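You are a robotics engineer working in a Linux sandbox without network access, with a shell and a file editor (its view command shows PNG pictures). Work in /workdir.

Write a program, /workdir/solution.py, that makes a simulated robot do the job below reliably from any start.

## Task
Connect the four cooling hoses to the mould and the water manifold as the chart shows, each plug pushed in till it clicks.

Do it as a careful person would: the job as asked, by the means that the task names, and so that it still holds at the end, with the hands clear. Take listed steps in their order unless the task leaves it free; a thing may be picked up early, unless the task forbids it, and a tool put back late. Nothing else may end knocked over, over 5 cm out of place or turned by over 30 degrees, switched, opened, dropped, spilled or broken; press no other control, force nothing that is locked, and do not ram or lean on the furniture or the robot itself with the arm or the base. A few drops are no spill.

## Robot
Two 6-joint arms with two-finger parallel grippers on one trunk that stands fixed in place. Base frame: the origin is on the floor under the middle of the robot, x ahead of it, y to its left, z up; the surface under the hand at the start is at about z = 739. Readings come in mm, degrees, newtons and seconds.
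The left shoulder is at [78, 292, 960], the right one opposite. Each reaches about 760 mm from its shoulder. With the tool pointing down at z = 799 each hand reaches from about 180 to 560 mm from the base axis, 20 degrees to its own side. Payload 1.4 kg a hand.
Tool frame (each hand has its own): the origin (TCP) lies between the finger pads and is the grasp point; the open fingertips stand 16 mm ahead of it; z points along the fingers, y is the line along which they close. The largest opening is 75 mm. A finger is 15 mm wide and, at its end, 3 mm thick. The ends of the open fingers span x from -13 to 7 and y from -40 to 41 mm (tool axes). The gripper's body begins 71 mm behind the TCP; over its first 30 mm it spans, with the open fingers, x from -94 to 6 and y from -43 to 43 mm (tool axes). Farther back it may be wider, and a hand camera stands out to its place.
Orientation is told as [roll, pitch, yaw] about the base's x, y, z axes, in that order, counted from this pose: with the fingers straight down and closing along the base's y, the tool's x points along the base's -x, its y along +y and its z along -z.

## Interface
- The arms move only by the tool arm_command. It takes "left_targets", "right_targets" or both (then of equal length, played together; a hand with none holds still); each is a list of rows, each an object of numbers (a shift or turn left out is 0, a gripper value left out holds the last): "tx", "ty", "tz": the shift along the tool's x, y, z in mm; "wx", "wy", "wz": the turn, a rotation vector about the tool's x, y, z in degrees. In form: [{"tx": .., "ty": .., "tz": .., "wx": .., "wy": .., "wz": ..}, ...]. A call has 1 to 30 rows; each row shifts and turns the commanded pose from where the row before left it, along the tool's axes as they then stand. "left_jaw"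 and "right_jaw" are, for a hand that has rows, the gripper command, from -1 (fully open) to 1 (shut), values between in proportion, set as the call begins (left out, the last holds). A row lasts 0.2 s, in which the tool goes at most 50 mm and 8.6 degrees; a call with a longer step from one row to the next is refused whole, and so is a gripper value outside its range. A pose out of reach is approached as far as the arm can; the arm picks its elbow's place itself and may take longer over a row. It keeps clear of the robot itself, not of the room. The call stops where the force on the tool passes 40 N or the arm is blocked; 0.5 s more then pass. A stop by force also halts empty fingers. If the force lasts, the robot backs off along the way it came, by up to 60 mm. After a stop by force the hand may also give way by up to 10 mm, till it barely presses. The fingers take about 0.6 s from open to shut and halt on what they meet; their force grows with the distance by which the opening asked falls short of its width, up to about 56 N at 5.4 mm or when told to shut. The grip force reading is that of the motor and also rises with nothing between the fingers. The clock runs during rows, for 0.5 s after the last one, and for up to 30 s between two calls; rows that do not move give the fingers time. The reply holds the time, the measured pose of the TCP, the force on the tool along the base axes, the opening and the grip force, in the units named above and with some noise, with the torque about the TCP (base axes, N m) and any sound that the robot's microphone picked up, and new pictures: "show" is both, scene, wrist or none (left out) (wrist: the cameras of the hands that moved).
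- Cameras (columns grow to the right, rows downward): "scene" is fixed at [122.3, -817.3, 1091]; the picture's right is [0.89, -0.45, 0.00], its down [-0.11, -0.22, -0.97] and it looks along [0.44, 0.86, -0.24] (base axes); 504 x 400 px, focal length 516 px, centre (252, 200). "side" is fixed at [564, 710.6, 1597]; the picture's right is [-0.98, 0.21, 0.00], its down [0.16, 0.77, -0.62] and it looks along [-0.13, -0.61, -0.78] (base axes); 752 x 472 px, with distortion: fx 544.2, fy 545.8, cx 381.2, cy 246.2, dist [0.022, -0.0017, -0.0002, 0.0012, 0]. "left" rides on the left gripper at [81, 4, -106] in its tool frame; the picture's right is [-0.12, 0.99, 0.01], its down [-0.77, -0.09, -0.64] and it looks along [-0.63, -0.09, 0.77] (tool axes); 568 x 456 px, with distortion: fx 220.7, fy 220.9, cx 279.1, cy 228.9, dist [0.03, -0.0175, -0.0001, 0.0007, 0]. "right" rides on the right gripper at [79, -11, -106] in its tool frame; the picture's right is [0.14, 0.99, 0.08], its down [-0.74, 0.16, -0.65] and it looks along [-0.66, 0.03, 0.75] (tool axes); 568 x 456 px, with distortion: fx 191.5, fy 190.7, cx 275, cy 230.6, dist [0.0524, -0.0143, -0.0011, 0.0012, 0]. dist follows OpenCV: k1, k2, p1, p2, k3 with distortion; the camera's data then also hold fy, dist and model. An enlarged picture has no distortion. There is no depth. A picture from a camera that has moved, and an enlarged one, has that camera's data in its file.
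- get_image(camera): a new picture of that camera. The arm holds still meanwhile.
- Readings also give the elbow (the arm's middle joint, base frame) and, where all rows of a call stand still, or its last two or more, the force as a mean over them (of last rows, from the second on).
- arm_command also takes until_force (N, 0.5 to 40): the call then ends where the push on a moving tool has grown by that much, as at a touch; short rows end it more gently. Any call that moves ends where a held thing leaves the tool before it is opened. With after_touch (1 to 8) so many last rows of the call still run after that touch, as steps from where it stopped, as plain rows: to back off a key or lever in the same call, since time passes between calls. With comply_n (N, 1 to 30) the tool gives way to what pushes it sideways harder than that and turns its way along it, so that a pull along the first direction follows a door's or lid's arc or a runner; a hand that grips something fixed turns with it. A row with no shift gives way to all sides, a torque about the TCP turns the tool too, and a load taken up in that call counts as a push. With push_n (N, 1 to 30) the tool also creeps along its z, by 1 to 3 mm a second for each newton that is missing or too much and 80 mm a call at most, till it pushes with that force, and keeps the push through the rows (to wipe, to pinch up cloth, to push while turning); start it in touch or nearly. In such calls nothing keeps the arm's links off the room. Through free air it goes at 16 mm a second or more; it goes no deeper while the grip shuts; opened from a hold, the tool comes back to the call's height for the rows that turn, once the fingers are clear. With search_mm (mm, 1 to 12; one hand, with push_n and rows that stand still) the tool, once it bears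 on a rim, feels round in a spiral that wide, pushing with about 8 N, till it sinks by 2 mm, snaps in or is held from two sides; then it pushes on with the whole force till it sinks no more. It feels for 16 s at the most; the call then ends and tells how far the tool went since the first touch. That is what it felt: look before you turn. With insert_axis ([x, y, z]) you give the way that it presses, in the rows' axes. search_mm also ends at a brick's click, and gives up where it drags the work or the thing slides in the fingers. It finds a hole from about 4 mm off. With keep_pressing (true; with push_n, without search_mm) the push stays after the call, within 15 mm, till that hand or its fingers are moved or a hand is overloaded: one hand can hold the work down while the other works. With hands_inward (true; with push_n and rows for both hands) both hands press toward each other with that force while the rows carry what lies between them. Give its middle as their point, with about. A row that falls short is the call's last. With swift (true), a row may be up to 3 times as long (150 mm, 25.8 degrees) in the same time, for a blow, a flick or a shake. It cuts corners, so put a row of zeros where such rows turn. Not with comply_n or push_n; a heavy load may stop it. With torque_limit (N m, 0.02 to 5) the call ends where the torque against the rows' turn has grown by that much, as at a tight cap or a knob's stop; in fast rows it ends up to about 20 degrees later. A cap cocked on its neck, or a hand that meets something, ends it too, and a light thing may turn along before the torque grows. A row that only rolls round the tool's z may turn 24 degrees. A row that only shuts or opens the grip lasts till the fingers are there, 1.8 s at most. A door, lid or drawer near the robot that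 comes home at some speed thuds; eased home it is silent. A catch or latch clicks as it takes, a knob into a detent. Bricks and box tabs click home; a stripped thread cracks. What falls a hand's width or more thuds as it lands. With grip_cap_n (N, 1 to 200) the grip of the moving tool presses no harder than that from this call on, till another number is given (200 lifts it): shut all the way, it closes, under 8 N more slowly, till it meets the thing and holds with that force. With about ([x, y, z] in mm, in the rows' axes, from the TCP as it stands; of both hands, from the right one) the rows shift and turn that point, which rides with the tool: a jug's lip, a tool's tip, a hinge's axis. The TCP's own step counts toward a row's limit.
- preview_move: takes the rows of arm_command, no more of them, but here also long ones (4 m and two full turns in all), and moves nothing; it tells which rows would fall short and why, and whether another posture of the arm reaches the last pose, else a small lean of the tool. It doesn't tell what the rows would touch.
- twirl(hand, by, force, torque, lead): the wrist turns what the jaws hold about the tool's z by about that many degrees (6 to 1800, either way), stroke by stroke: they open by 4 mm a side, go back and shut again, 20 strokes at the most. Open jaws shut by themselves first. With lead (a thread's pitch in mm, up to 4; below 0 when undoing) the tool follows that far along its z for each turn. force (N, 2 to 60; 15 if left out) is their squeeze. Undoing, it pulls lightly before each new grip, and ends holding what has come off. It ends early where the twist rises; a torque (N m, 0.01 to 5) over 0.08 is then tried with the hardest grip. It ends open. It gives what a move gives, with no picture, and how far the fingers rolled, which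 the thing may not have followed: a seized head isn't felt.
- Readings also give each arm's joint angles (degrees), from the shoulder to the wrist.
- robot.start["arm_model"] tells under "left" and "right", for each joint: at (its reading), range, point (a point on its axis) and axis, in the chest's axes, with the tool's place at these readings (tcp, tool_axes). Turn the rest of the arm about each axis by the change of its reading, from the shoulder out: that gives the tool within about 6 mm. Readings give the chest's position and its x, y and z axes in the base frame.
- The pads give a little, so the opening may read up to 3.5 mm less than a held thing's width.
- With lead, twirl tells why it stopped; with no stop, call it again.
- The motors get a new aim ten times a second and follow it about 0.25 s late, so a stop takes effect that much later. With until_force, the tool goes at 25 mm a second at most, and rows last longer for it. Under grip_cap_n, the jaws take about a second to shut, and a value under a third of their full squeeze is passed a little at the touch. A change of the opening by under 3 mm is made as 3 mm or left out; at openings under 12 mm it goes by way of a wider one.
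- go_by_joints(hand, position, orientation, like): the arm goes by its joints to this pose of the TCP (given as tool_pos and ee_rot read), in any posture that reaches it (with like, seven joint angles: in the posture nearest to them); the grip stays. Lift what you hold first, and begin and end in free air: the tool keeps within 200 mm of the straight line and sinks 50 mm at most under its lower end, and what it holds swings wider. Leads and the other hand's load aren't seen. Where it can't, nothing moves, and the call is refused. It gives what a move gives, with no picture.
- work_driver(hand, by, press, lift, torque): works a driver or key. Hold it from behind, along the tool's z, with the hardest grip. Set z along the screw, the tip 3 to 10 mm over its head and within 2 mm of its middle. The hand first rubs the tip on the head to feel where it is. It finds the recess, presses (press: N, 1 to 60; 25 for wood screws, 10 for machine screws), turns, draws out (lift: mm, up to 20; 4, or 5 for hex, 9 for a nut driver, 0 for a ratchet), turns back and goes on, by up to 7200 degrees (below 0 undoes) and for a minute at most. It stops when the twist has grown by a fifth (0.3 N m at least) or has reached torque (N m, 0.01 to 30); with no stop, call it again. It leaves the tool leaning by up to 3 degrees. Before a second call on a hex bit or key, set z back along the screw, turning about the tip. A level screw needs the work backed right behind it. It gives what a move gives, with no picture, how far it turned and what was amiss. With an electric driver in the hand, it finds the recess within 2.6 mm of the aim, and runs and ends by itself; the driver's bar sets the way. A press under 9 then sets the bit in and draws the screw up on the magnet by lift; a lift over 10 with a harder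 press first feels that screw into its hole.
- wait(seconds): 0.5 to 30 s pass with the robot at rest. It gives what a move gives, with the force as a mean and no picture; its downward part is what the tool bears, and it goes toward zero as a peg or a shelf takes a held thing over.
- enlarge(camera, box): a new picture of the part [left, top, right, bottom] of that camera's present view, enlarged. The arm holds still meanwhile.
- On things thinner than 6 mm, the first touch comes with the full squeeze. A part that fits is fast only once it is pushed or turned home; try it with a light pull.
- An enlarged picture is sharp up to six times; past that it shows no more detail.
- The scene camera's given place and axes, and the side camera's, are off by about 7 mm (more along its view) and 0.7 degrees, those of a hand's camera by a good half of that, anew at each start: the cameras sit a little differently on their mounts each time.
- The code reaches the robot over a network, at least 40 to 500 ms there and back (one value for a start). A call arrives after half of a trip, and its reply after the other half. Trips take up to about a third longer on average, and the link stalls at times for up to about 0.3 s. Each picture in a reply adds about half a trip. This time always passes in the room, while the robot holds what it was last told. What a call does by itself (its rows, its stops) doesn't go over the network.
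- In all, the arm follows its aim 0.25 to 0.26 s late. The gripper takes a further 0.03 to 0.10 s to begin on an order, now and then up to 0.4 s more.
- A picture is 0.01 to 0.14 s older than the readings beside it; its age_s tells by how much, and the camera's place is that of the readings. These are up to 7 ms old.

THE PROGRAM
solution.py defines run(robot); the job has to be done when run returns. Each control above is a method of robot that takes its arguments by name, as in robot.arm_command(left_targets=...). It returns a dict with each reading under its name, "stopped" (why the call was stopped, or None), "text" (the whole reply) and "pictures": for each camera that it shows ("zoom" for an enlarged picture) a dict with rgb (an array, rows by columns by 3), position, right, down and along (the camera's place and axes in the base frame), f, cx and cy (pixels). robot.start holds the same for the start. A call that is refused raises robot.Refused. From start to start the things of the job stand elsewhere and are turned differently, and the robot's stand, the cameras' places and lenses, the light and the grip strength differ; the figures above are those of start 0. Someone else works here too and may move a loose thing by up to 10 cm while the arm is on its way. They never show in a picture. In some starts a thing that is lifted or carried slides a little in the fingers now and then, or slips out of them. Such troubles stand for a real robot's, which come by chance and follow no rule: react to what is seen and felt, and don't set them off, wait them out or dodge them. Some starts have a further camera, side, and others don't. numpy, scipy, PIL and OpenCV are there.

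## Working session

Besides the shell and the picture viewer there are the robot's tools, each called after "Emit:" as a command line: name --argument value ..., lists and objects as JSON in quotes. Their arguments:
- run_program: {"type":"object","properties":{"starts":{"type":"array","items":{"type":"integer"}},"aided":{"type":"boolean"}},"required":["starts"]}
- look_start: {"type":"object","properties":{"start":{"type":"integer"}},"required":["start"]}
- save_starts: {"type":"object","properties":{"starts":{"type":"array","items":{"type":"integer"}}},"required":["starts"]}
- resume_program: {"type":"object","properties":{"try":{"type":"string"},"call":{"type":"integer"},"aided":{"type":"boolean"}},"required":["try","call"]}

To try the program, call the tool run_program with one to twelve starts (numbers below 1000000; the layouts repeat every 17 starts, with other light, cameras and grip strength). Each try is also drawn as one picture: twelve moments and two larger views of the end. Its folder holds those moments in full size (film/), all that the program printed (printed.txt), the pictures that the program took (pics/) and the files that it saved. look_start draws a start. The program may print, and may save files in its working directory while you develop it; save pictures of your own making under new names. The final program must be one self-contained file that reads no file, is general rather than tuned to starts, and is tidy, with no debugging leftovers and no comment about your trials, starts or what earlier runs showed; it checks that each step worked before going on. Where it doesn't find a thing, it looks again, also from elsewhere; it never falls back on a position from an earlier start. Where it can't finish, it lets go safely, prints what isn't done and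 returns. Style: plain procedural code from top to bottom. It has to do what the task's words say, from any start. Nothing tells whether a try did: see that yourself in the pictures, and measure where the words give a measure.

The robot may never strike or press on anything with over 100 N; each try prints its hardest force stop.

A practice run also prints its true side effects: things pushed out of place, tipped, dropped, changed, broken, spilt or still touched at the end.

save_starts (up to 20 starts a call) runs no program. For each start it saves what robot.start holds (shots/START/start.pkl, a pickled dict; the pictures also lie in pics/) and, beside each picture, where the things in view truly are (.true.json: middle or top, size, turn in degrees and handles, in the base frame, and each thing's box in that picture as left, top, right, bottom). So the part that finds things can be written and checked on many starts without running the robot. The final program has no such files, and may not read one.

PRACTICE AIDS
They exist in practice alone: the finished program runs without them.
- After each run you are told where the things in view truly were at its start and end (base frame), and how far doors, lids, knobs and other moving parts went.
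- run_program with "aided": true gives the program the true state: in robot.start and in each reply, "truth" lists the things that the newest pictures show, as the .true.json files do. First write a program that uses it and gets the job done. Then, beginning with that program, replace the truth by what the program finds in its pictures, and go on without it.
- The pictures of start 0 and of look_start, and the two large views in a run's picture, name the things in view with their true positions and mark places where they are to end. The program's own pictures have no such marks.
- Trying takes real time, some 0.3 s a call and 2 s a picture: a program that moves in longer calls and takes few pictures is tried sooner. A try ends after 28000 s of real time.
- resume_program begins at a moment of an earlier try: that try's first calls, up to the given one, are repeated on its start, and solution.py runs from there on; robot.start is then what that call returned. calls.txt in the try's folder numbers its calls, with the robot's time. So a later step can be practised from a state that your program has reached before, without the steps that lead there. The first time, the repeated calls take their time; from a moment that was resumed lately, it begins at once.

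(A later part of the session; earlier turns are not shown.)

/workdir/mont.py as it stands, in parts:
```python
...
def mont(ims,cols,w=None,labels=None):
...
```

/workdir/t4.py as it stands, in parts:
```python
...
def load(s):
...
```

```bash
cd /workdir && cat t9.py t4.py lib.py mont.py m2.py plot.py; ls old; cat old/t2.py old/t3.py old/t6.py
```

```text
from t4 import *
import scipy.sparse as sp
NP=6+6+6+6+6+3
def pose(v,k,n):
    p0,R_0=fk(v['h'],v['q']);g=v['g']
    p1,R1=fk(v['h'],v['q']+k[:6]+k[12:18]*g+k[18:24]*np.tanh(g/0.15)+n)
    c=p1+R1@R_0.T@(v['c']-p0)+R1@k[6:9];R=R1@rv(k[9:12])@R_0.T@v['Rc']
    B=rv(k[27:30]);b=np.array([60,-300*SG[v['h']],920])
    return b+B@(c-b)+k[24:27],B@R
def fit(s,sig,x0=None,sub=None,noise=[.05,.03,.03,.06,.06,.06],shift=0):
    V,I,J,A,B,S=load(s);n=len(V)
    x=np.zeros(2*NP+6*n);xo=np.load(f'runs/003_start{s}/x.npy')
    mean=x.copy()
    for a in (0,1):
        x[a*NP:a*NP+6]=xo[a*18:a*18+6];x[a*NP+6:a*NP+12]=xo[a*18+12:a*18+18]
        mean[a*NP+12:a*NP+24]=x[a*NP+12:a*NP+24]=[0,.045,.045,.15,.15,0,0,0,0,.2,.2,0]
    sg=np.r_[sig,sig,np.tile(noise,n)]
    for it in range(10):
        C=np.zeros((n,3));R=np.zeros((n,3,3));G=np.zeros((6*n,len(x)))
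        for i,v in enumerate(V):
            a=NP*(v['h']=='right');idx=np.r_[a:a+NP,2*NP+6*i:2*NP+6*i+6];z=x[idx]
            C[i],R[i]=pose(v,z[:NP],z[NP:])
            if it in (0,5):
              v['G']=np.zeros((6,len(idx)))
              for j in range(len(idx)):
                y=z.copy();y[j]+=1e-2;c,r=pose(v,y[:NP],y[NP:]);v['G'][:,j]=np.r_[c-C[i],lg(r@R[i].T)]/1e-2
            G[6*i:6*i+6,idx]=v['G']
        C2=np.r_[C,C];R2=np.r_[R,R];r=epi(C2,R2,I,J+n,A,B,S);cols=[];vals=[]
        for side,K in enumerate((I,J)):
            for j in range(6):
                c,rr=C2.copy(),R2.copy();e=np.eye(3)[j%3]*1e-3
                if j<3:c[side*n:side*n+n]+=e
                else: rr[side*n:side*n+n]=rv(e)@R
                vals.append((epi(c,rr,I,J+n,A,B,S)-r)/1e-3);cols.append(6*K+j)
        w=np.sqrt(1/(1+(r/(3 if it<3 else 1))**2)**2)*0.7
        Jm=sp.csr_matrix((np.concatenate(vals)*np.tile(w,12),(np.tile(np.arange(len(r)),12),np.concatenate(cols))),shape=(len(r),6*n))
        H=G.T@(Jm.T@Jm).toarray()@G+np.diag(1/sg**2)
        x-=np.linalg.solve(H,G.T@(Jm.T@(w*r))+(x-mean)/sg**2)
    sd=np.sqrt(np.diag(np.linalg.inv(H)));on=np.array(sig)>1e-3
    print(s,'med',np.median(abs(r)).round(3),'prior chi2',(((x-mean)/sg)**2).sum().round(),'noise',100*x[2*NP:].reshape(-1,6).std(0))
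    print(x[:NP][on]);print(x[NP:2*NP][on]);print('sd',sd[:NP][on])
    return x,C,R
z=1e-4
if __name__=='__main__':
  for s in (0,7,13):
    fit(s,[2]*6+[4]*3+[.4]*3+[z,.05,.05,.2,.2,z]+[z,z,z,.2,.2,z]+[z]*9)
    fit(s,[2]*6+[4]*3+[.4]*3+[z,.05,.05,.2,.2,z]+[z,z,z,.2,.2,z]+[5,5,5,.5,.5,z]+[z]*3)
from lib import *
def gtorque(h,q):
    P,A,R=chain(h,q)
    com=[(P[1]+P[2])/2,(P[2]+P[3])/2,(P[3]+P[4])/2,P[5]+R[:,2]*70];m=[1.4,1.0,0.6,0.9];first=[1,2,3,5]
    t=np.zeros(6)
    for c,mm,f in zip(com,m,first):
        for k in range(f+1): t[k]+=np.cross(c-P[k],[0,0,-9.81*mm])@A[k]/1000
    return t
def load(s):
    log,fixed,st=pickle.load(open(f'runs/003_start{s}/log.pkl','rb'));M=pickle.load(open(f'runs/003_start{s}/M.pkl','rb'))
    V=[]
    for o in log:
        h=o['hand'];c=o['zoom'];q=joints(o,h);R=rpy(o[h+'_ee_rot']);p=np.array(o[h+'_tool_pos'])
        V.append(dict(h=h,q=q,R=R,p=p,Rc=camR(c),c=c['position'],J=jac(h,q),g=gtorque(h,q),lag=q-ik(h,*o['cmd'])))
    I=np.concatenate([[m[0]]*len(m[2]) for m in M]);J=np.concatenate([[m[1]]*len(m[2]) for m in M])
    A=np.vstack([m[2] for m in M]);B=np.vstack([m[3] for m in M]);S=np.concatenate([m[4] for m in M])
    A/=np.linalg.norm(A,axis=1)[:,None];B/=np.linalg.norm(B,axis=1)[:,None]
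    k=S<0.03
    return V,I[k],J[k],A[k],B[k],S[k]
def epi(C,R,I,J,A,B,S):
    a=np.einsum('nij,nj->ni',R[I],A);b=np.einsum('nij,nj->ni',R[J],B);t=C[J]-C[I]
    ta=np.cross(t,a);tb=np.cross(t,b)
    return (ta*b).sum(1)/np.sqrt((ta**2).sum(1)+(tb**2).sum(1))/(S*0.06)
def poses(V,x,free=None):
    C=[];Rs=[];E=[]
    for n,v in enumerate(V):
        k=x[:18] if v['h']=='left' else x[18:36]
        p0,R_0=fk(v['h'],v['q']);p1,R1=fk(v['h'],v['q']+k[:6]+k[6:12]*v['g'])
        D=R1@R_0.T
        c=p1+D@(v['c']-p0)+R1@k[12:15];R=R1@rv(k[15:18])@R_0.T@v['Rc']
        if free is not None:
            f=free[6*n:6*n+6];c=p1+rv(f[3:])@(c-p1)+f[:3];R=rv(f[3:])@R
        C.append(c);Rs.append(R);E.append([*(p1-p0),*lg(D)])
    return np.array(C),np.array(Rs),np.array(E)
def rob(r): return np.sign(r)*np.sqrt(np.log1p(r*r))
if __name__=='__main__':
  for s in (0,7,13):
    V,*D=load(s)
    sig=np.tile([3]*6+[0.01,0.2,0.2,0.5,0.5,0.01]+[4]*3+[0.5]*3,2)
    x=np.zeros(36)
    for sc in (20,5,1):
        x=least_squares(lambda x:np.r_[rob(epi(*poses(V,x)[:2],*D)/sc)*0.3,x/sig],x,max_nfev=12).x
    r=epi(*poses(V,x)[:2],*D)
    print(s,len(r),np.median(abs(r)),np.degrees(np.median(abs(r*D[-1]*0.06))));print(x.reshape(2,-1))
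    E=poses(V,x)[2];print(E[:24].mean(0),E[:24].std(0));print(E[24:].mean(0),E[24:].std(0))
    np.save(f'runs/003_start{s}/x.npy',x)
import numpy as np, pickle, os, time, sys, cv2
from scipy.spatial.transform import Rotation as Rot
from scipy.optimize import least_squares
np.set_printoptions(precision=2,suppress=True,linewidth=200)
R0=np.diag([-1.,1,-1])
def rpy(r): return Rot.from_euler('xyz',r,degrees=True).as_matrix()@R0
def torpy(R): return Rot.from_matrix(R@R0).as_euler('xyz',degrees=True)
def rv(w): return cv2.Rodrigues(np.radians(np.array(w,float)))[0]
def lg(R): return Rot.from_matrix(R).as_rotvec(degrees=True)
SG={'right':1,'left':-1}
def joints(o,h):
    q=o[h+'_joint angles'];s=SG[h]
    return np.array([q[0]*s,q[1],q[3],q[4],(q[5]-90)*s,q[6]*s])
def chain(h,q):
    R=rv([0,0,q[0]]); P=[np.array([60,-300*SG[h],960.])]; A=[R[:,2],R[:,1],R[:,1],R[:,1]]
    P.append(P[-1]+R@[20,0,0])
    R=R@rv([0,q[1],0]); P.append(P[-1]+R@[0,0,264.4])
    R=R@rv([0,q[2],0]); P.append(P[-1]+R@[-59.9,0,245.1])
    R=R@rv([0,q[3],0]); P.append(P[-1]+R@[0,0,74.3]); P.append(P[-1]); A.append(R[:,0])
    R=R@rv([q[4],0,0])@rv([0,0,q[5]]); A.append(R[:,2]); P.append(P[-1]+R@[43.9,0,166.2])
    return np.array(P),np.array(A),R
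def fk(h,q):
    P,A,R=chain(h,q); return P[-1],R
def jac(h,q):
    P,A,R=chain(h,q)
    return np.vstack([np.cross(A,P[-1]-P[:6]).T,A.T])
LO=np.array([-148,-88,2,-88,-88,-118.]);HI=np.array([148,118,175,88,88,118.])
def ik(h,p,R):
    W=p-R@[43.9,0,166.2]-[60,-300*SG[h],960.]
    q0=np.degrees(np.arctan2(W[1],W[0]))
    M=rv([0,0,-q0])@R
    phi=np.degrees(np.arctan2(M[0,2],M[2,2]))%360
    q4=-np.degrees(np.arcsin(M[1,2])); q5=np.degrees(np.arctan2(M[1,0],M[1,1]))
    r=np.hypot(W[0],W[1])-20-74.3*np.sin(np.radians(phi)); z=W[2]-74.3*np.cos(np.radians(phi))
    a,b=264.4,np.hypot(59.9,245.1)
    c=(r*r+z*z-a*a-b*b)/(2*a*b)
    if abs(c)>1: return None
    e=np.arccos(c)
    q1=np.degrees(np.arctan2(r,z)-np.arctan2(b*np.sin(e),a+b*np.cos(e)))
    q2=np.degrees(e+np.arctan2(59.9,245.1))
    return np.array([q0,q1,q2,phi-q1-q2,q4,q5])
def ok(q,m=3): return q is not None and (q>LO+m).all() and (q<HI-m).all() and q[2]>30
def rows_of(p0,Ra,p,Rb,step=30,turn=7,n=1):
    w=lg(Ra.T@Rb)
    n=int(max(n,np.ceil(np.linalg.norm(p-p0)/step),np.ceil(np.linalg.norm(w)/turn)))
    rows=[];R=Ra
    for i in range(n):
        t=R.T@(p-p0)/n
        rows.append(dict(zip(('tx','ty','tz','wx','wy','wz'),map(float,[*t,*(w/n)]))))
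        R=R@rv(w/n)
    return rows
def camR(c):
    U,_,V=np.linalg.svd(np.array([c['right'],c['down'],c['along']]).T); return U@V
def rays(c,uv):
    uv=np.array(uv,float).reshape(-1,2)
    K=np.array([[c['f'],0,c['cx']],[0,c.get('fy',c['f']),c['cy']],[0,0,1]])
    n=cv2.undistortPointsIter(uv[:,None],K,np.array(c.get('dist',np.zeros(5)),float),None,None,(3,30,1e-9))[:,0]
    return np.c_[n,np.ones(len(n))]
import sys,cv2,numpy as np
def mont(ims,cols,w=None,labels=None):
    if w is None: w=max(i.shape[1] for i in ims)
    out=[cv2.resize(i,(w,int(i.shape[0]*w/i.shape[1])),interpolation=cv2.INTER_AREA if i.shape[1]>w else cv2.INTER_CUBIC) for i in ims]
    h=max(i.shape[0] for i in out)
    rows=(len(out)+cols-1)//cols
    M=np.zeros((rows*h,cols*w,3),np.uint8)
    for k,i in enumerate(out):
        if i.ndim==2: i=np.dstack([i]*3)
        i=i.copy()
        if labels: cv2.putText(i,str(labels[k]),(3,14),0,0.5,(0,255,255),1)
        M[k//cols*h:k//cols*h+i.shape[0],k%cols*w:k%cols*w+w]=i
    return M
if __name__=='__main__':
    out,cols,w=sys.argv[1],int(sys.argv[2]),int(sys.argv[3])
    fs=sys.argv[4:]
    cv2.imwrite(out,mont([cv2.imread(f) for f in fs],cols,w,[f.replace('/pics','')[-28:-4] for f in fs]))
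import sys,cv2,json
from mont import mont
out,cols,w=sys.argv[1],int(sys.argv[2]),int(sys.argv[3])
fs=sys.argv[4:]
ims=[]
for f in fs:
    i=cv2.imread(f)
    try:
        if json.load(open(f[:-3]+'json'))['down'][2]>0: i=i[::-1,::-1]
    except Exception: pass
    ims.append(i)
cv2.imwrite(out,mont(ims,cols,w,[f.replace('/pics','')[-24:-4] for f in fs]))
import cv2,numpy as np
COL=[(255,0,0),(0,0,255),(0,160,0),(0,160,220),(200,0,200),(160,160,0),(0,0,0),(120,120,120)]
def plot(series,title='',w=400,h=260,line=False):
    im=np.full((h,w,3),255,np.uint8)
    X=np.concatenate([s[0] for s in series]);Y=np.concatenate([s[1] for s in series])
    x0,x1,y0,y1=X.min(),X.max()+1e-9,Y.min(),Y.max()+1e-9
    f=lambda x,y:(int(45+(x-x0)/(x1-x0)*(w-55)),int(h-20-(y-y0)/(y1-y0)*(h-40)))
    if y0<0<y1: cv2.line(im,f(x0,0),f(x1,0),(200,200,200))
    if x0<0<x1: cv2.line(im,f(0,y0),f(0,y1),(200,200,200))
    for k,(x,y) in enumerate(series):
        P=[f(a,b) for a,b in zip(x,y)]
        for p in P: cv2.circle(im,p,2,COL[k%8],-1)
        if line: cv2.polylines(im,[np.array(P)],False,COL[k%8])
    for t,p in ((title,(60,12)),(f'{y1:.2f}',(0,24)),(f'{y0:.2f}',(0,h-20)),(f'{x0:.2f}',(40,h-4)),(f'{x1:.2f}',(w-50,h-4))): cv2.putText(im,t,p,0,0.4,(0,0,0))
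    cv2.rectangle(im,(0,0),(w-1,h-1),(0,0,0))
    return im
dev.py
sh.py
t1.py
t2.py
t3.py
t4.py
t5.py
t6.py
t7.py
t8.py
from lib import *
from mont import mont
def find_ports(rgb):
    f=cv2.GaussianBlur(rgb.astype(np.float32),(0,0),0.7)
    r,g,b=f[...,0],f[...,1],f[...,2]
    y=(0.5*(r+g)-b)/(0.5*(r+g)+b+40)
    m=((y>0.17)&(g>0.55*r)&(g<1.05*r)).astype(np.uint8)
    cs,hi=cv2.findContours(m,cv2.RETR_CCOMP,cv2.CHAIN_APPROX_NONE)
    out=[]
    for i,c in enumerate(cs):
        if hi[0][i][3]<0 or len(c)<8: continue
        o=cs[hi[0][i][3]]
        M,N=cv2.moments(c),cv2.moments(o)
        if M['m00']<6 or not 1.5<N['m00']/M['m00']<5: continue
        a=np.array([M['m10'],M['m01']])/M['m00'];bb=np.array([N['m10'],N['m01']])/N['m00']
        if np.linalg.norm(a-bb)>0.12*np.sqrt(N['m00']): continue
        out.append([*((a+bb)/2),np.sqrt(N['m00'])])
    return np.array(out).reshape(-1,3)
if __name__=='__main__':
    log,fixed,st=pickle.load(open('runs/003_start7/log.pkl','rb'))
    ims=[]
    for c in [o['zoom'] for o in log[::5]]+[o['pictures']['zoom'] for o in fixed[1::3]]:
        im=c['rgb'][...,::-1].copy()
        for u,v,s in find_ports(c['rgb']): cv2.circle(im,(int(u),int(v)),int(s),(0,255,0),1)
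        ims.append(im[::-1,::-1] if c['down'][2]>0 else im)
    cv2.imwrite('view/a.png',mont(ims,4,480))
from lib import *
def feats(o):
    h=o['hand'];sift=cv2.SIFT_create(1500,contrastThreshold=0.015,enable_precise_upscale=True);N=[];D=[];S=[]
    for c in (o['pictures'][h],o['zoom']):
        k,d=sift.detectAndCompute(cv2.cvtColor(c['rgb'],cv2.COLOR_RGB2GRAY),None)
        N.append(rays(c,[p.pt for p in k]));D.append(np.sqrt(d/d.sum(1,keepdims=True)));S.append([max(p.size,2)/c['f'] for p in k])
    return np.vstack(N),np.vstack(D),np.concatenate(S)
for s in (0,7,13):
    log,fixed,st=pickle.load(open(f'runs/003_start{s}/log.pkl','rb'))
    F=[feats(o) for o in log];M=[]
    for i in range(len(log)):
        for j in range(i):
            C=F[i][1]@F[j][1].T
            b=C.argmax(1);a=np.arange(len(b));v=C[a,b]
            mutual=C.argmax(0)[b]==a
            g=mutual&(v>0.93)&(np.linalg.norm(F[i][0]-F[j][0][b],axis=1)>0.03)
            a,b=a[g],b[g]
            if len(a)<25: continue
            E,inl=cv2.findEssentialMat(F[i][0][a,:2],F[j][0][b,:2],np.eye(3),cv2.USAC_MAGSAC,0.999,0.004)
            if inl is None or inl.sum()<25: continue
            inl=inl[:,0]>0
            R1,R2,t=cv2.decomposeEssentialMat(E[:3])
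            Rr=camR(log[j]['zoom']).T@camR(log[i]['zoom'])
            if min(np.linalg.norm(lg(R.T@Rr)) for R in(R1,R2))>12: continue
            M.append((i,j,F[i][0][a[inl]],F[j][0][b[inl]],np.hypot(F[i][2][a[inl]],F[j][2][b[inl]])))
    print(s,len(M),sum(len(m[2]) for m in M))
    pickle.dump(M,open(f'runs/003_start{s}/M.pkl','wb'))
from t4 import *
from t2 import find_ports
def tri(C,D):
    A=np.eye(3)[None]-D[:,:,None]*D[:,None,:]
    return np.linalg.solve(A.sum(0),np.einsum('nij,nj->i',A,C))
if __name__=='__main__':
  for s in (0,7,13):
    V,*_=load(s);x=np.load(f'runs/003_start{s}/x.npy');C,R,_=poses(V,x)
    log,fixed,st=pickle.load(open(f'runs/003_start{s}/log.pkl','rb'))
    cc=[];dd=[];sz=[]
    for i,o in enumerate(log):
        P=find_ports(o['zoom']['rgb'])
        if len(P):
            d=rays(o['zoom'],P[:,:2])@R[i].T;dd+=list(d/np.linalg.norm(d,axis=1)[:,None]);cc+=[C[i]]*len(P)
    cc,dd=np.array(cc),np.array(dd);rng=np.random.default_rng(0);out=[]
    for k in range(8):
        best=None
        for t in range(1500):
            a=rng.choice(len(cc),2,replace=False)
            if dd[a[0]]@dd[a[1]]>0.98: continue
            X=tri(cc[a],dd[a]);m=(np.linalg.norm(np.cross(X-cc,dd),axis=1)<3)&(((X-cc)*dd).sum(1)>100)
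            if best is None or m.sum()>best.sum(): best=m
        X=tri(cc[best],dd[best]);out.append([*X,best.sum(),np.sqrt((np.cross(X-cc[best],dd[best])**2).sum(1).mean())]);cc,dd=cc[~best],dd[~best]
    out=np.array(sorted(out,key=lambda o:-o[1]));u=out[4,:2]-out[0,:2];u/=np.linalg.norm(u)
    print(s,np.degrees(np.arctan2(u[0],-u[1])),[ (t['size'],t['foot_top_z'],t['centre']) for o in log for t in o['truth'] if 'chart' in t['name']][:1])
    print(np.c_[out,(out[:,:2]-out[0,:2])@u,(out[:,:2]-out[0,:2])@[-u[1],u[0]]])
    np.save(f'runs/003_start{s}/ports.npy',out[:,:3])
```

Emit:
run_program --starts '[0]' --aided true

```text
start 0: the program ran to its end; ended at 44 s after 64 calls; force stops 0; side effects: none; picture: runs/008_start0/film.png
truly, at the start (base frame, mm): blue hose middle [311.0, 59.0, 744.0]; blue hose plug middle [349.0, 340.0, 748.0], turned -16.0 degrees; blue hose plug middle [307.0, -226.0, 748.0], turned -180.0 degrees; red hose middle [389.0, 82.0, 744.0]; red hose plug middle [412.0, 356.0, 748.0], turned -4.0 degrees; red hose plug middle [363.0, -192.0, 748.0], turned 167.0 degrees; yellow hose middle [457.0, 258.0, 745.0]; yellow hose plug middle [455.0, 404.0, 748.0], turned -164.0 degrees; yellow hose plug middle [421.0, 112.0, 748.0], turned -14.0 degrees; green hose middle [445.0, -163.0, 745.0]; green hose plug middle [456.0, -22.0, 748.0], turned 177.0 degrees; green hose plug middle [450.0, -303.0, 748.0], turned 7.0 degrees
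truly, at the end (base frame, mm): blue hose middle [311.0, 59.0, 744.0]; blue hose plug middle [349.0, 340.0, 748.0], turned -16.0 degrees; blue hose plug middle [307.0, -226.0, 748.0], turned -180.0 degrees; red hose middle [389.0, 82.0, 744.0]; red hose plug middle [412.0, 356.0, 748.0], turned -4.0 degrees; red hose plug middle [363.0, -192.0, 748.0], turned 167.0 degrees; yellow hose middle [457.0, 258.0, 745.0]; yellow hose plug middle [455.0, 404.0, 748.0], turned -164.0 degrees; yellow hose plug middle [421.0, 112.0, 748.0], turned -14.0 degrees; green hose middle [445.0, -163.0, 745.0]; green hose plug middle [456.0, -22.0, 748.0], turned 177.0 degrees; green hose plug middle [450.0, -303.0, 748.0], turned 7.0 degrees
```

```bash
cd /workdir && cat runs/008_start0/log.txt; du -sh runs/008_start0; df -h . | tail -1; cat > vw.py <<'E'
import sys,pickle,cv2,numpy as np
from mont import mont
def up(v,im=None):
    im=v['rgb'][...,::-1] if im is None else im
    return np.ascontiguousarray(im[::-1,::-1])
if __name__=='__main__':
    L=pickle.load(open(f'runs/{sys.argv[1]}/log.pkl','rb'));V=L['views']
    idx=eval('np.r_['+sys.argv[4]+']')
    cv2.imwrite('view/a.png',mont([up(V[i]) for i in idx],int(sys.argv[2]),int(sys.argv[3]),[V[i]['n'] for i in idx]))
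E
python3 vw.py 008_start0 5 380 0:40:2
```

```text
real time 41.89 cpu 0.79 calls 64
64M	runs/008_start0
/dev/vda        252G  2.0G   80G   3% /
```

View /workdir/view/a.png

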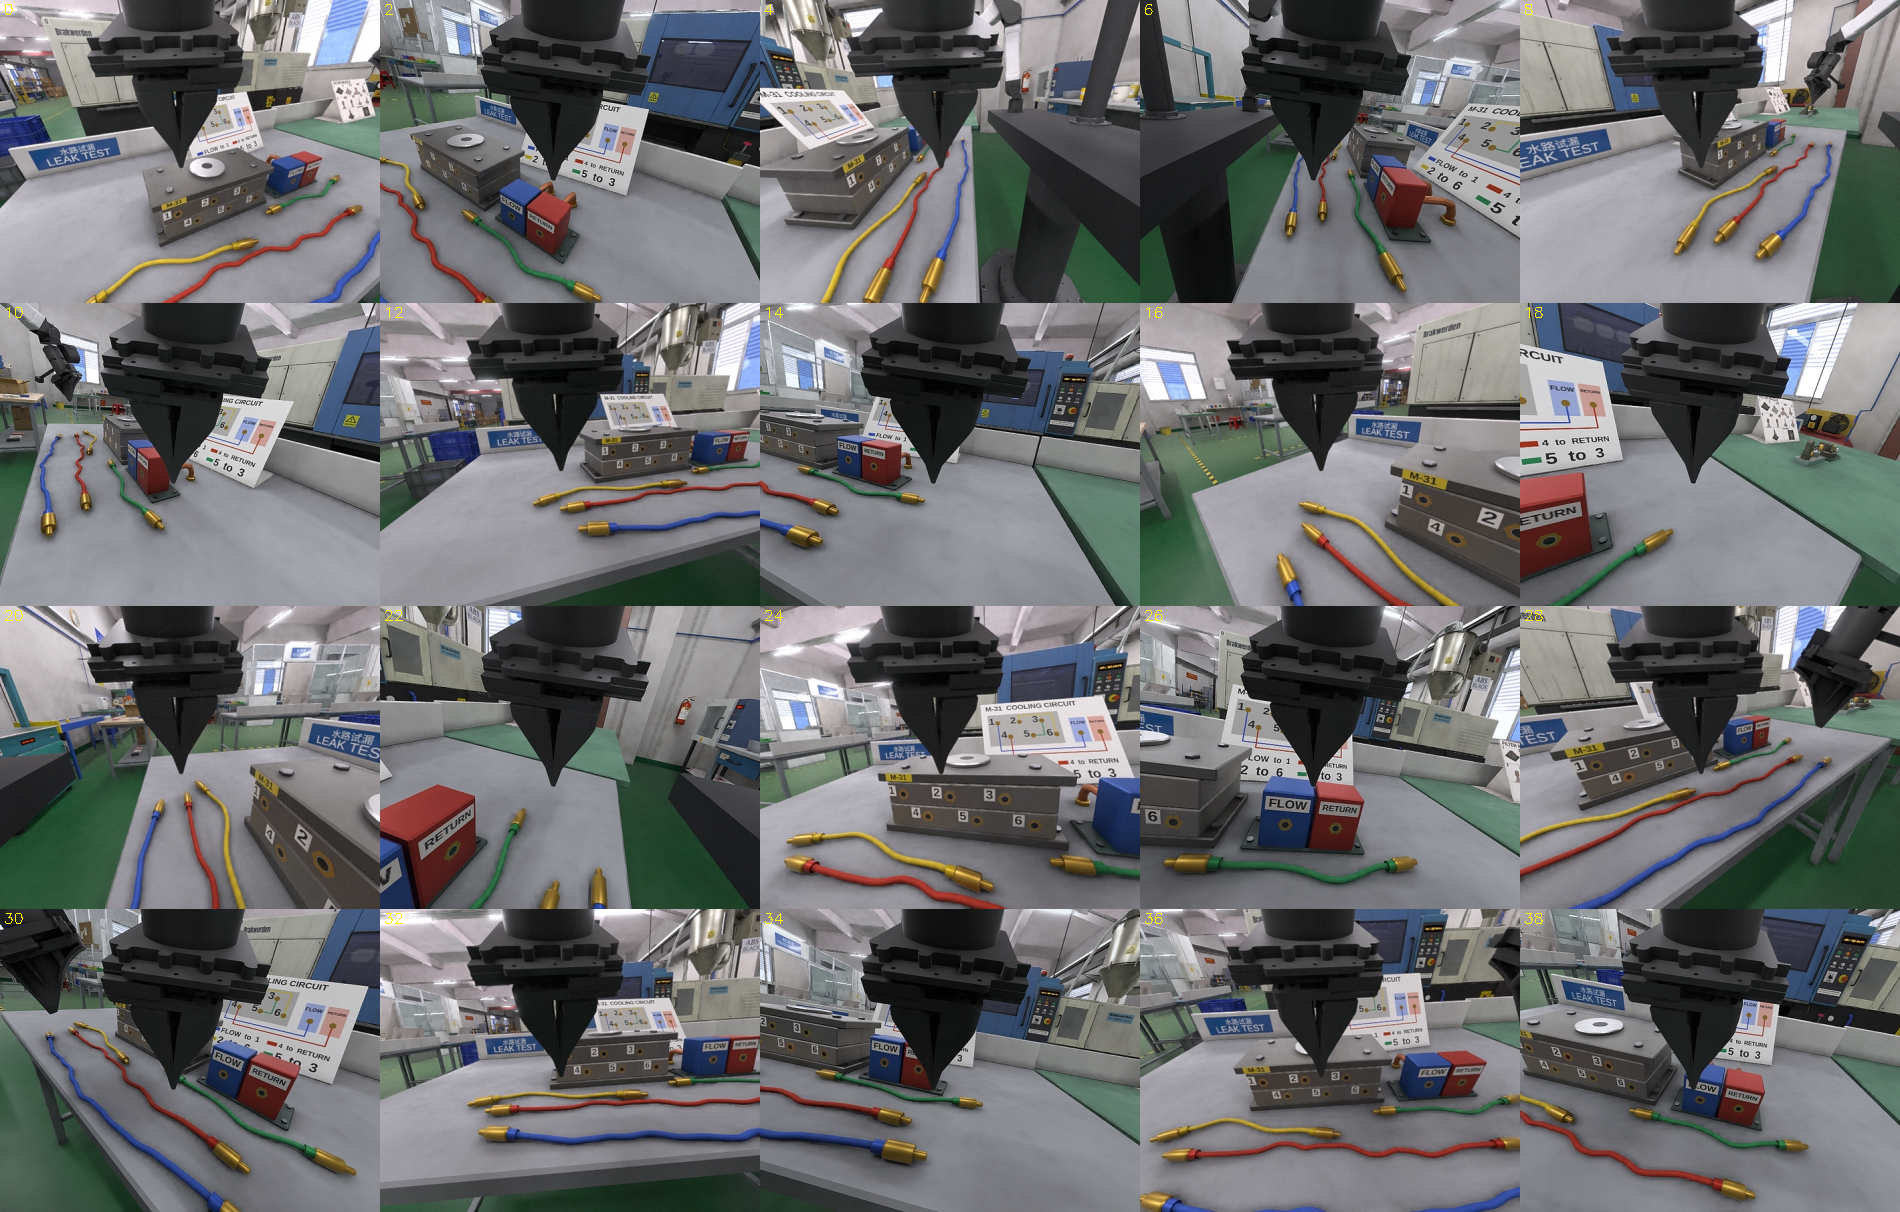

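```bash
cd /workdir && python3 vw.py 008_start0 4 450 40:50,25,27
```

```text
(no output)
```

View /workdir/view/a.png

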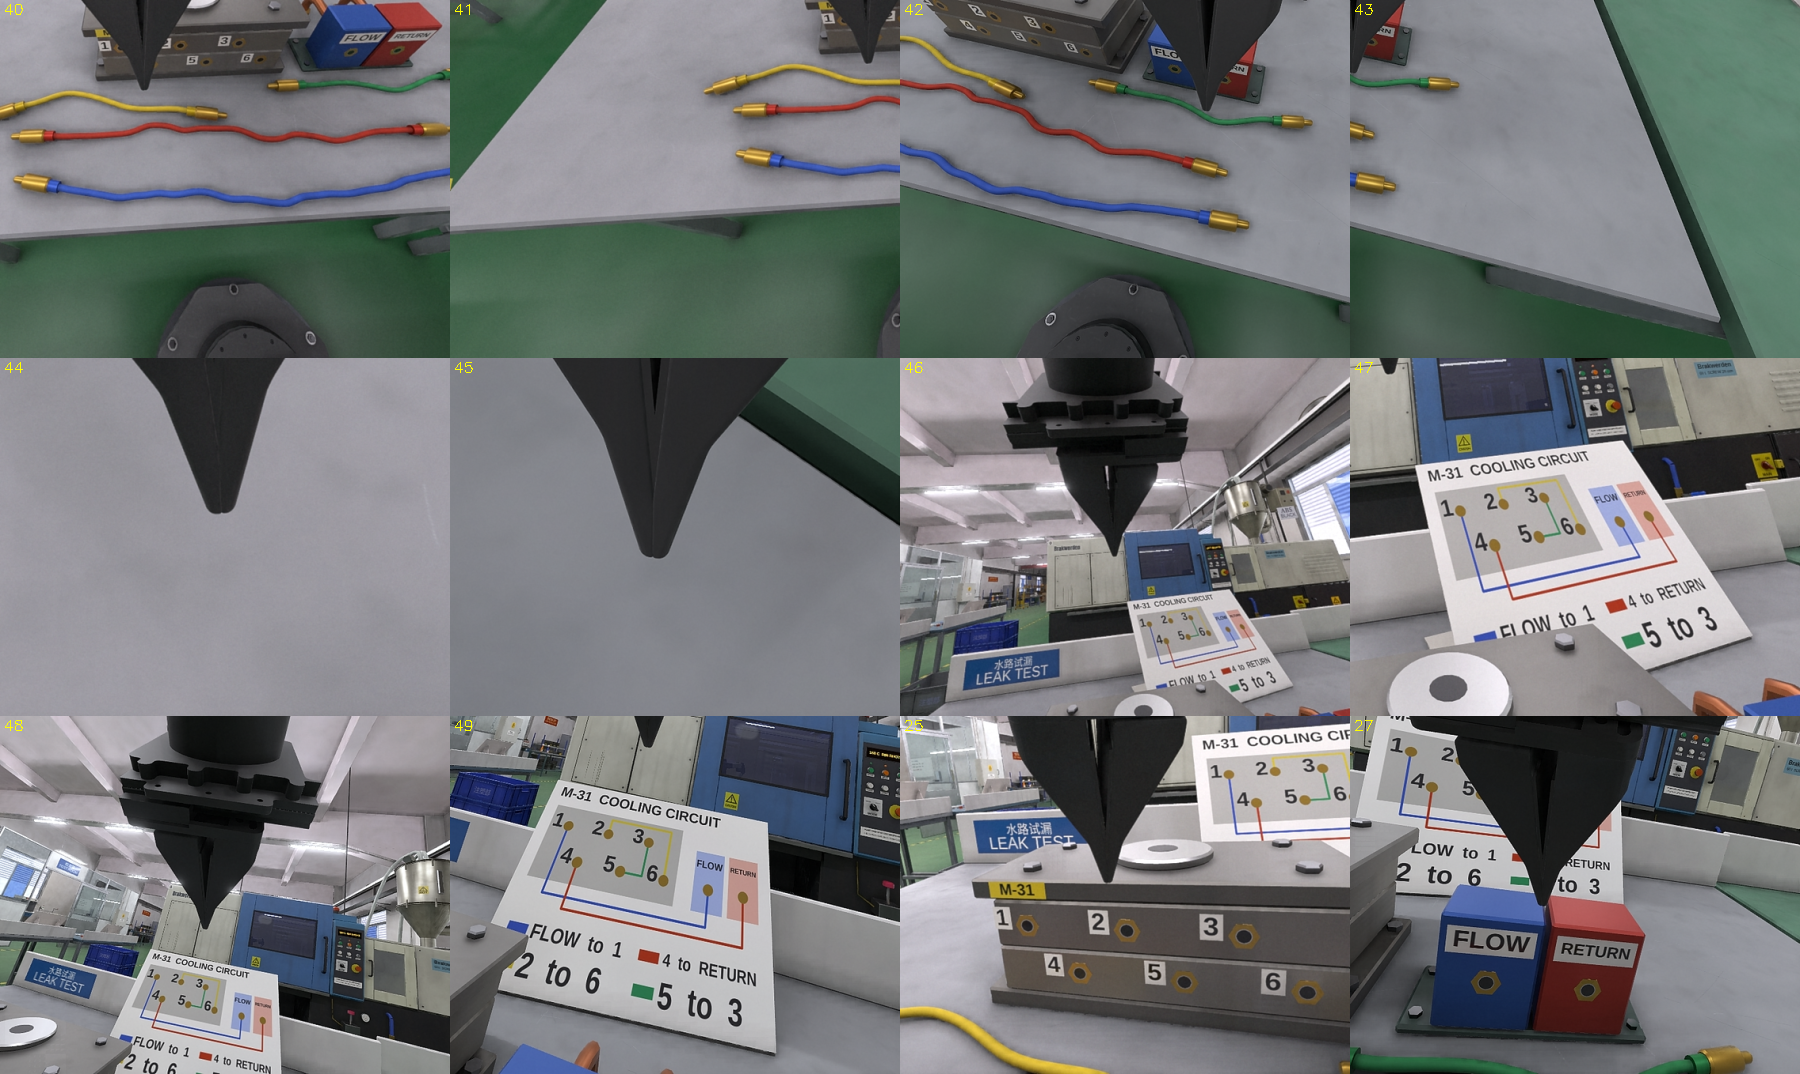

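Emit:
run_program --starts '[1,2,3,4,5,6,7,8]' --aided true

```text
start 1: the program ran to its end; ended at 54 s after 64 calls; force stops 0; side effects: none; picture: runs/009_start1/film.png
truly, at the start (base frame, mm): blue hose middle [369.0, 6.0, 751.0]; blue hose plug middle [348.0, 286.0, 755.0], turned -170.0 degrees; blue hose plug middle [339.0, -275.0, 755.0], turned -9.0 degrees; red hose middle [428.0, -97.0, 751.0]; red hose plug middle [395.0, 173.0, 755.0], turned 23.0 degrees; red hose plug middle [436.0, -371.0, 755.0], turned 3.0 degrees; yellow hose middle [480.0, 200.0, 752.0]; yellow hose plug middle [513.0, 348.0, 755.0], turned 163.0 degrees; yellow hose plug middle [466.0, 51.0, 755.0], turned -11.0 degrees; green hose middle [435.0, -203.0, 756.0]; green hose plug middle [476.0, -70.0, 755.0], turned 172.0 degrees; green hose plug middle [379.0, -332.0, 756.0], turned -31.0 degrees; cooling chart middle [801.0, -142.0, 882.0], turned -96.0 degrees
truly, at the end (base frame, mm): blue hose middle [369.0, 6.0, 751.0]; blue hose plug middle [348.0, 286.0, 755.0], turned -170.0 degrees; blue hose plug middle [339.0, -275.0, 755.0], turned -9.0 degrees; red hose middle [428.0, -97.0, 751.0]; red hose plug middle [395.0, 173.0, 755.0], turned 23.0 degrees; red hose plug middle [436.0, -371.0, 755.0], turned 3.0 degrees; yellow hose middle [480.0, 200.0, 752.0]; yellow hose plug middle [513.0, 348.0, 755.0], turned 163.0 degrees; yellow hose plug middle [466.0, 51.0, 755.0], turned -11.0 degrees; green hose middle [435.0, -203.0, 756.0]; green hose plug middle [476.0, -70.0, 755.0], turned 172.0 degrees; green hose plug middle [379.0, -332.0, 756.0], turned -31.0 degrees

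start 2: the program ran to its end; ended at 73 s after 64 calls; force stops 0; side effects: none; picture: runs/009_start2/film.png
truly, at the start (base frame, mm): blue hose middle [363.0, 164.0, 749.0]; blue hose plug middle [299.0, 440.0, 751.0], turned 13.0 degrees; blue hose plug middle [421.0, -115.0, 752.0], turned -148.0 degrees; red hose middle [400.0, -12.0, 747.0]; red hose plug middle [397.0, 263.0, 751.0], turned -1.0 degrees; red hose plug middle [408.0, -286.0, 751.0], turned 178.0 degrees; yellow hose middle [465.0, 298.0, 748.0]; yellow hose plug middle [475.0, 436.0, 751.0], turned -159.0 degrees; yellow hose plug middle [454.0, 153.0, 751.0], turned -1.0 degrees; green hose middle [345.0, -82.0, 748.0]; green hose plug middle [342.0, 57.0, 751.0], turned 6.0 degrees; green hose plug middle [331.0, -221.0, 751.0], turned 177.0 degrees; cooling chart middle [817.0, -158.0, 883.0], turned -80.0 degrees
truly, at the end (base frame, mm): blue hose middle [363.0, 164.0, 749.0]; blue hose plug middle [299.0, 440.0, 751.0], turned 13.0 degrees; blue hose plug middle [421.0, -115.0, 752.0], turned -148.0 degrees; red hose middle [400.0, -12.0, 747.0]; red hose plug middle [397.0, 263.0, 751.0], turned -1.0 degrees; red hose plug middle [408.0, -286.0, 751.0], turned 178.0 degrees; yellow hose middle [465.0, 298.0, 748.0]; yellow hose plug middle [475.0, 436.0, 751.0], turned -159.0 degrees; yellow hose plug middle [454.0, 153.0, 751.0], turned -1.0 degrees; green hose middle [345.0, -82.0, 748.0]; green hose plug middle [342.0, 57.0, 751.0], turned 6.0 degrees; green hose plug middle [331.0, -221.0, 751.0], turned 177.0 degrees

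start 3: the program ran to its end; ended at 54 s after 64 calls; force stops 0; side effects: none; picture: runs/009_start3/film.png
truly, at the start (base frame, mm): blue hose middle [337.0, 101.0, 736.0]; blue hose plug middle [370.0, 384.0, 741.0], turned -9.0 degrees; blue hose plug middle [308.0, -183.0, 741.0], turned -4.0 degrees; red hose middle [383.0, -12.0, 737.0]; red hose plug middle [446.0, 254.0, 741.0], turned -20.0 degrees; red hose plug middle [348.0, -283.0, 741.0], turned -11.0 degrees; yellow hose middle [492.0, 270.0, 738.0]; yellow hose plug middle [554.0, 408.0, 741.0], turned -30.0 degrees; yellow hose plug middle [445.0, 125.0, 741.0], turned 165.0 degrees; green hose middle [445.0, -141.0, 738.0]; green hose plug middle [474.0, -2.0, 741.0], turned 168.0 degrees; green hose plug middle [414.0, -279.0, 741.0], turned -16.0 degrees
truly, at the end (base frame, mm): blue hose middle [337.0, 101.0, 736.0]; blue hose plug middle [370.0, 384.0, 741.0], turned -9.0 degrees; blue hose plug middle [308.0, -183.0, 741.0], turned -4.0 degrees; red hose middle [383.0, -12.0, 737.0]; red hose plug middle [446.0, 254.0, 741.0], turned -20.0 degrees; red hose plug middle [348.0, -283.0, 741.0], turned -11.0 degrees; yellow hose middle [492.0, 270.0, 738.0]; yellow hose plug middle [554.0, 408.0, 741.0], turned -30.0 degrees; yellow hose plug middle [445.0, 125.0, 741.0], turned 165.0 degrees; green hose middle [445.0, -141.0, 738.0]; green hose plug middle [474.0, -2.0, 741.0], turned 168.0 degrees; green hose plug middle [414.0, -279.0, 741.0], turned -16.0 degrees

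start 4: the program ran to its end; ended at 60 s after 64 calls; force stops 0; side effects: none; picture: runs/009_start4/film.png
truly, at the start (base frame, mm): blue hose middle [331.0, 20.0, 749.0]; blue hose plug middle [318.0, 302.0, 754.0], turned -4.0 degrees; blue hose plug middle [390.0, -255.0, 754.0], turned -163.0 degrees; red hose middle [470.0, -117.0, 751.0]; red hose plug middle [477.0, 157.0, 755.0], turned -82.0 degrees; red hose plug middle [459.0, -391.0, 754.0], turned 9.0 degrees; yellow hose middle [468.0, 78.0, 750.0]; yellow hose plug middle [507.0, 223.0, 754.0], turned 162.0 degrees; yellow hose plug middle [428.0, -68.0, 754.0], turned -13.0 degrees; green hose middle [425.0, -260.0, 750.0]; green hose plug middle [421.0, -121.0, 754.0], turned 18.0 degrees; green hose plug middle [420.0, -399.0, 754.0], turned 5.0 degrees
truly, at the end (base frame, mm): blue hose middle [331.0, 20.0, 749.0]; blue hose plug middle [318.0, 302.0, 754.0], turned -4.0 degrees; blue hose plug middle [390.0, -255.0, 754.0], turned -163.0 degrees; red hose middle [470.0, -117.0, 751.0]; red hose plug middle [477.0, 157.0, 755.0], turned -82.0 degrees; red hose plug middle [459.0, -391.0, 754.0], turned 9.0 degrees; yellow hose middle [468.0, 78.0, 750.0]; yellow hose plug middle [507.0, 223.0, 754.0], turned 162.0 degrees; yellow hose plug middle [428.0, -68.0, 754.0], turned -13.0 degrees; green hose middle [425.0, -260.0, 750.0]; green hose plug middle [421.0, -121.0, 754.0], turned 18.0 degrees; green hose plug middle [420.0, -399.0, 754.0], turned 5.0 degrees

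start 5: the program ran to its end; ended at 50 s after 64 calls; force stops 0; side effects: none; picture: runs/009_start5/film.png
truly, at the start (base frame, mm): blue hose middle [449.0, 94.0, 745.0]; blue hose plug middle [450.0, 372.0, 742.0], turned -169.0 degrees; blue hose plug middle [367.0, -171.0, 742.0], turned -36.0 degrees; red hose middle [360.0, -10.0, 738.0]; red hose plug middle [371.0, 263.0, 742.0], turned 6.0 degrees; red hose plug middle [344.0, -283.0, 742.0], turned 7.0 degrees; yellow hose middle [481.0, 138.0, 739.0]; yellow hose plug middle [503.0, 286.0, 742.0], turned -5.0 degrees; yellow hose plug middle [430.0, -3.0, 742.0], turned 154.0 degrees; green hose middle [435.0, -166.0, 739.0]; green hose plug middle [403.0, -31.0, 742.0], turned 92.0 degrees; green hose plug middle [438.0, -297.0, 742.0], turned -22.0 degrees
truly, at the end (base frame, mm): blue hose middle [449.0, 94.0, 745.0]; blue hose plug middle [450.0, 372.0, 742.0], turned -169.0 degrees; blue hose plug middle [367.0, -171.0, 742.0], turned -36.0 degrees; red hose middle [360.0, -10.0, 738.0]; red hose plug middle [371.0, 263.0, 742.0], turned 6.0 degrees; red hose plug middle [344.0, -283.0, 742.0], turned 7.0 degrees; yellow hose middle [481.0, 138.0, 739.0]; yellow hose plug middle [503.0, 286.0, 742.0], turned -5.0 degrees; yellow hose plug middle [430.0, -3.0, 742.0], turned 154.0 degrees; green hose middle [435.0, -166.0, 739.0]; green hose plug middle [403.0, -31.0, 742.0], turned 92.0 degrees; green hose plug middle [438.0, -297.0, 742.0], turned -22.0 degrees

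start 6: the program ran to its end; ended at 46 s after 64 calls; force stops 0; side effects: none; picture: runs/009_start6/film.png
truly, at the start (base frame, mm): blue hose middle [349.0, -17.0, 747.0]; blue hose plug middle [359.0, 267.0, 752.0], turned 11.0 degrees; blue hose plug middle [303.0, -297.0, 752.0], turned -12.0 degrees; red hose middle [388.0, -174.0, 747.0]; red hose plug middle [406.0, 100.0, 752.0], turned -10.0 degrees; red hose plug middle [401.0, -448.0, 752.0], turned -179.0 degrees; yellow hose middle [486.0, 106.0, 748.0]; yellow hose plug middle [479.0, 251.0, 752.0], turned 19.0 degrees; yellow hose plug middle [464.0, -42.0, 752.0], turned 172.0 degrees; green hose middle [467.0, -405.0, 752.0]; green hose plug middle [458.0, -266.0, 752.0], turned -179.0 degrees; green hose plug middle [479.0, -533.0, 752.0], turned -36.0 degrees
truly, at the end (base frame, mm): blue hose middle [349.0, -17.0, 747.0]; blue hose plug middle [359.0, 267.0, 752.0], turned 11.0 degrees; blue hose plug middle [303.0, -297.0, 752.0], turned -12.0 degrees; red hose middle [388.0, -174.0, 747.0]; red hose plug middle [406.0, 100.0, 752.0], turned -10.0 degrees; red hose plug middle [401.0, -448.0, 752.0], turned -179.0 degrees; yellow hose middle [486.0, 106.0, 748.0]; yellow hose plug middle [479.0, 251.0, 752.0], turned 19.0 degrees; yellow hose plug middle [464.0, -42.0, 752.0], turned 172.0 degrees; green hose middle [467.0, -405.0, 752.0]; green hose plug middle [458.0, -266.0, 752.0], turned -179.0 degrees; green hose plug middle [479.0, -533.0, 752.0], turned -36.0 degrees

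start 7: the program ran to its end; ended at 52 s after 64 calls; force stops 0; side effects: none; picture: runs/009_start7/film.png
truly, at the start (base frame, mm): blue hose middle [419.0, -2.0, 759.0]; blue hose plug middle [354.0, 271.0, 755.0], turned 18.0 degrees; blue hose plug middle [423.0, -282.0, 756.0], turned 180.0 degrees; red hose middle [418.0, 30.0, 751.0]; red hose plug middle [416.0, 303.0, 755.0], turned 0.0 degrees; red hose plug middle [448.0, -240.0, 755.0], turned 17.0 degrees; yellow hose middle [459.0, 266.0, 752.0]; yellow hose plug middle [486.0, 414.0, 755.0], turned 169.0 degrees; yellow hose plug middle [433.0, 118.0, 755.0], turned -9.0 degrees; green hose middle [470.0, -181.0, 754.0]; green hose plug middle [425.0, -48.0, 755.0], turned 18.0 degrees; green hose plug middle [505.0, -317.0, 755.0], turned -165.0 degrees
truly, at the end (base frame, mm): blue hose middle [419.0, -2.0, 759.0]; blue hose plug middle [354.0, 271.0, 755.0], turned 18.0 degrees; blue hose plug middle [423.0, -282.0, 756.0], turned 180.0 degrees; red hose middle [418.0, 30.0, 751.0]; red hose plug middle [416.0, 303.0, 755.0], turned 0.0 degrees; red hose plug middle [448.0, -240.0, 755.0], turned 17.0 degrees; yellow hose middle [459.0, 266.0, 752.0]; yellow hose plug middle [486.0, 414.0, 755.0], turned 169.0 degrees; yellow hose plug middle [433.0, 118.0, 755.0], turned -9.0 degrees; green hose middle [470.0, -181.0, 754.0]; green hose plug middle [425.0, -48.0, 755.0], turned 18.0 degrees; green hose plug middle [505.0, -317.0, 755.0], turned -165.0 degrees

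start 8: the program ran to its end; ended at 55 s after 64 calls; force stops 0; side effects: none; picture: runs/009_start8/film.png
truly, at the start (base frame, mm): blue hose middle [386.0, 143.0, 737.0]; blue hose plug middle [352.0, 423.0, 741.0], turned 36.0 degrees; blue hose plug middle [407.0, -140.0, 741.0], turned 14.0 degrees; red hose middle [438.0, 107.0, 737.0]; red hose plug middle [413.0, 380.0, 741.0], turned 4.0 degrees; red hose plug middle [475.0, -164.0, 741.0], turned 17.0 degrees; yellow hose middle [500.0, 441.0, 738.0]; yellow hose plug middle [501.0, 591.0, 741.0], turned 2.0 degrees; yellow hose plug middle [489.0, 291.0, 741.0], turned 176.0 degrees; green hose middle [525.0, -77.0, 738.0]; green hose plug middle [458.0, 37.0, 741.0], turned 45.0 degrees; green hose plug middle [551.0, -212.0, 741.0], turned -172.0 degrees
truly, at the end (base frame, mm): blue hose middle [386.0, 143.0, 737.0]; blue hose plug middle [352.0, 423.0, 741.0], turned 36.0 degrees; blue hose plug middle [407.0, -140.0, 741.0], turned 14.0 degrees; red hose middle [438.0, 107.0, 737.0]; red hose plug middle [413.0, 380.0, 741.0], turned 4.0 degrees; red hose plug middle [475.0, -164.0, 741.0], turned 17.0 degrees; yellow hose middle [500.0, 441.0, 738.0]; yellow hose plug middle [501.0, 591.0, 741.0], turned 2.0 degrees; yellow hose plug middle [489.0, 291.0, 741.0], turned 176.0 degrees; green hose middle [525.0, -77.0, 738.0]; green hose plug middle [458.0, 37.0, 741.0], turned 45.0 degrees; green hose plug middle [551.0, -212.0, 741.0], turned -172.0 degrees
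```

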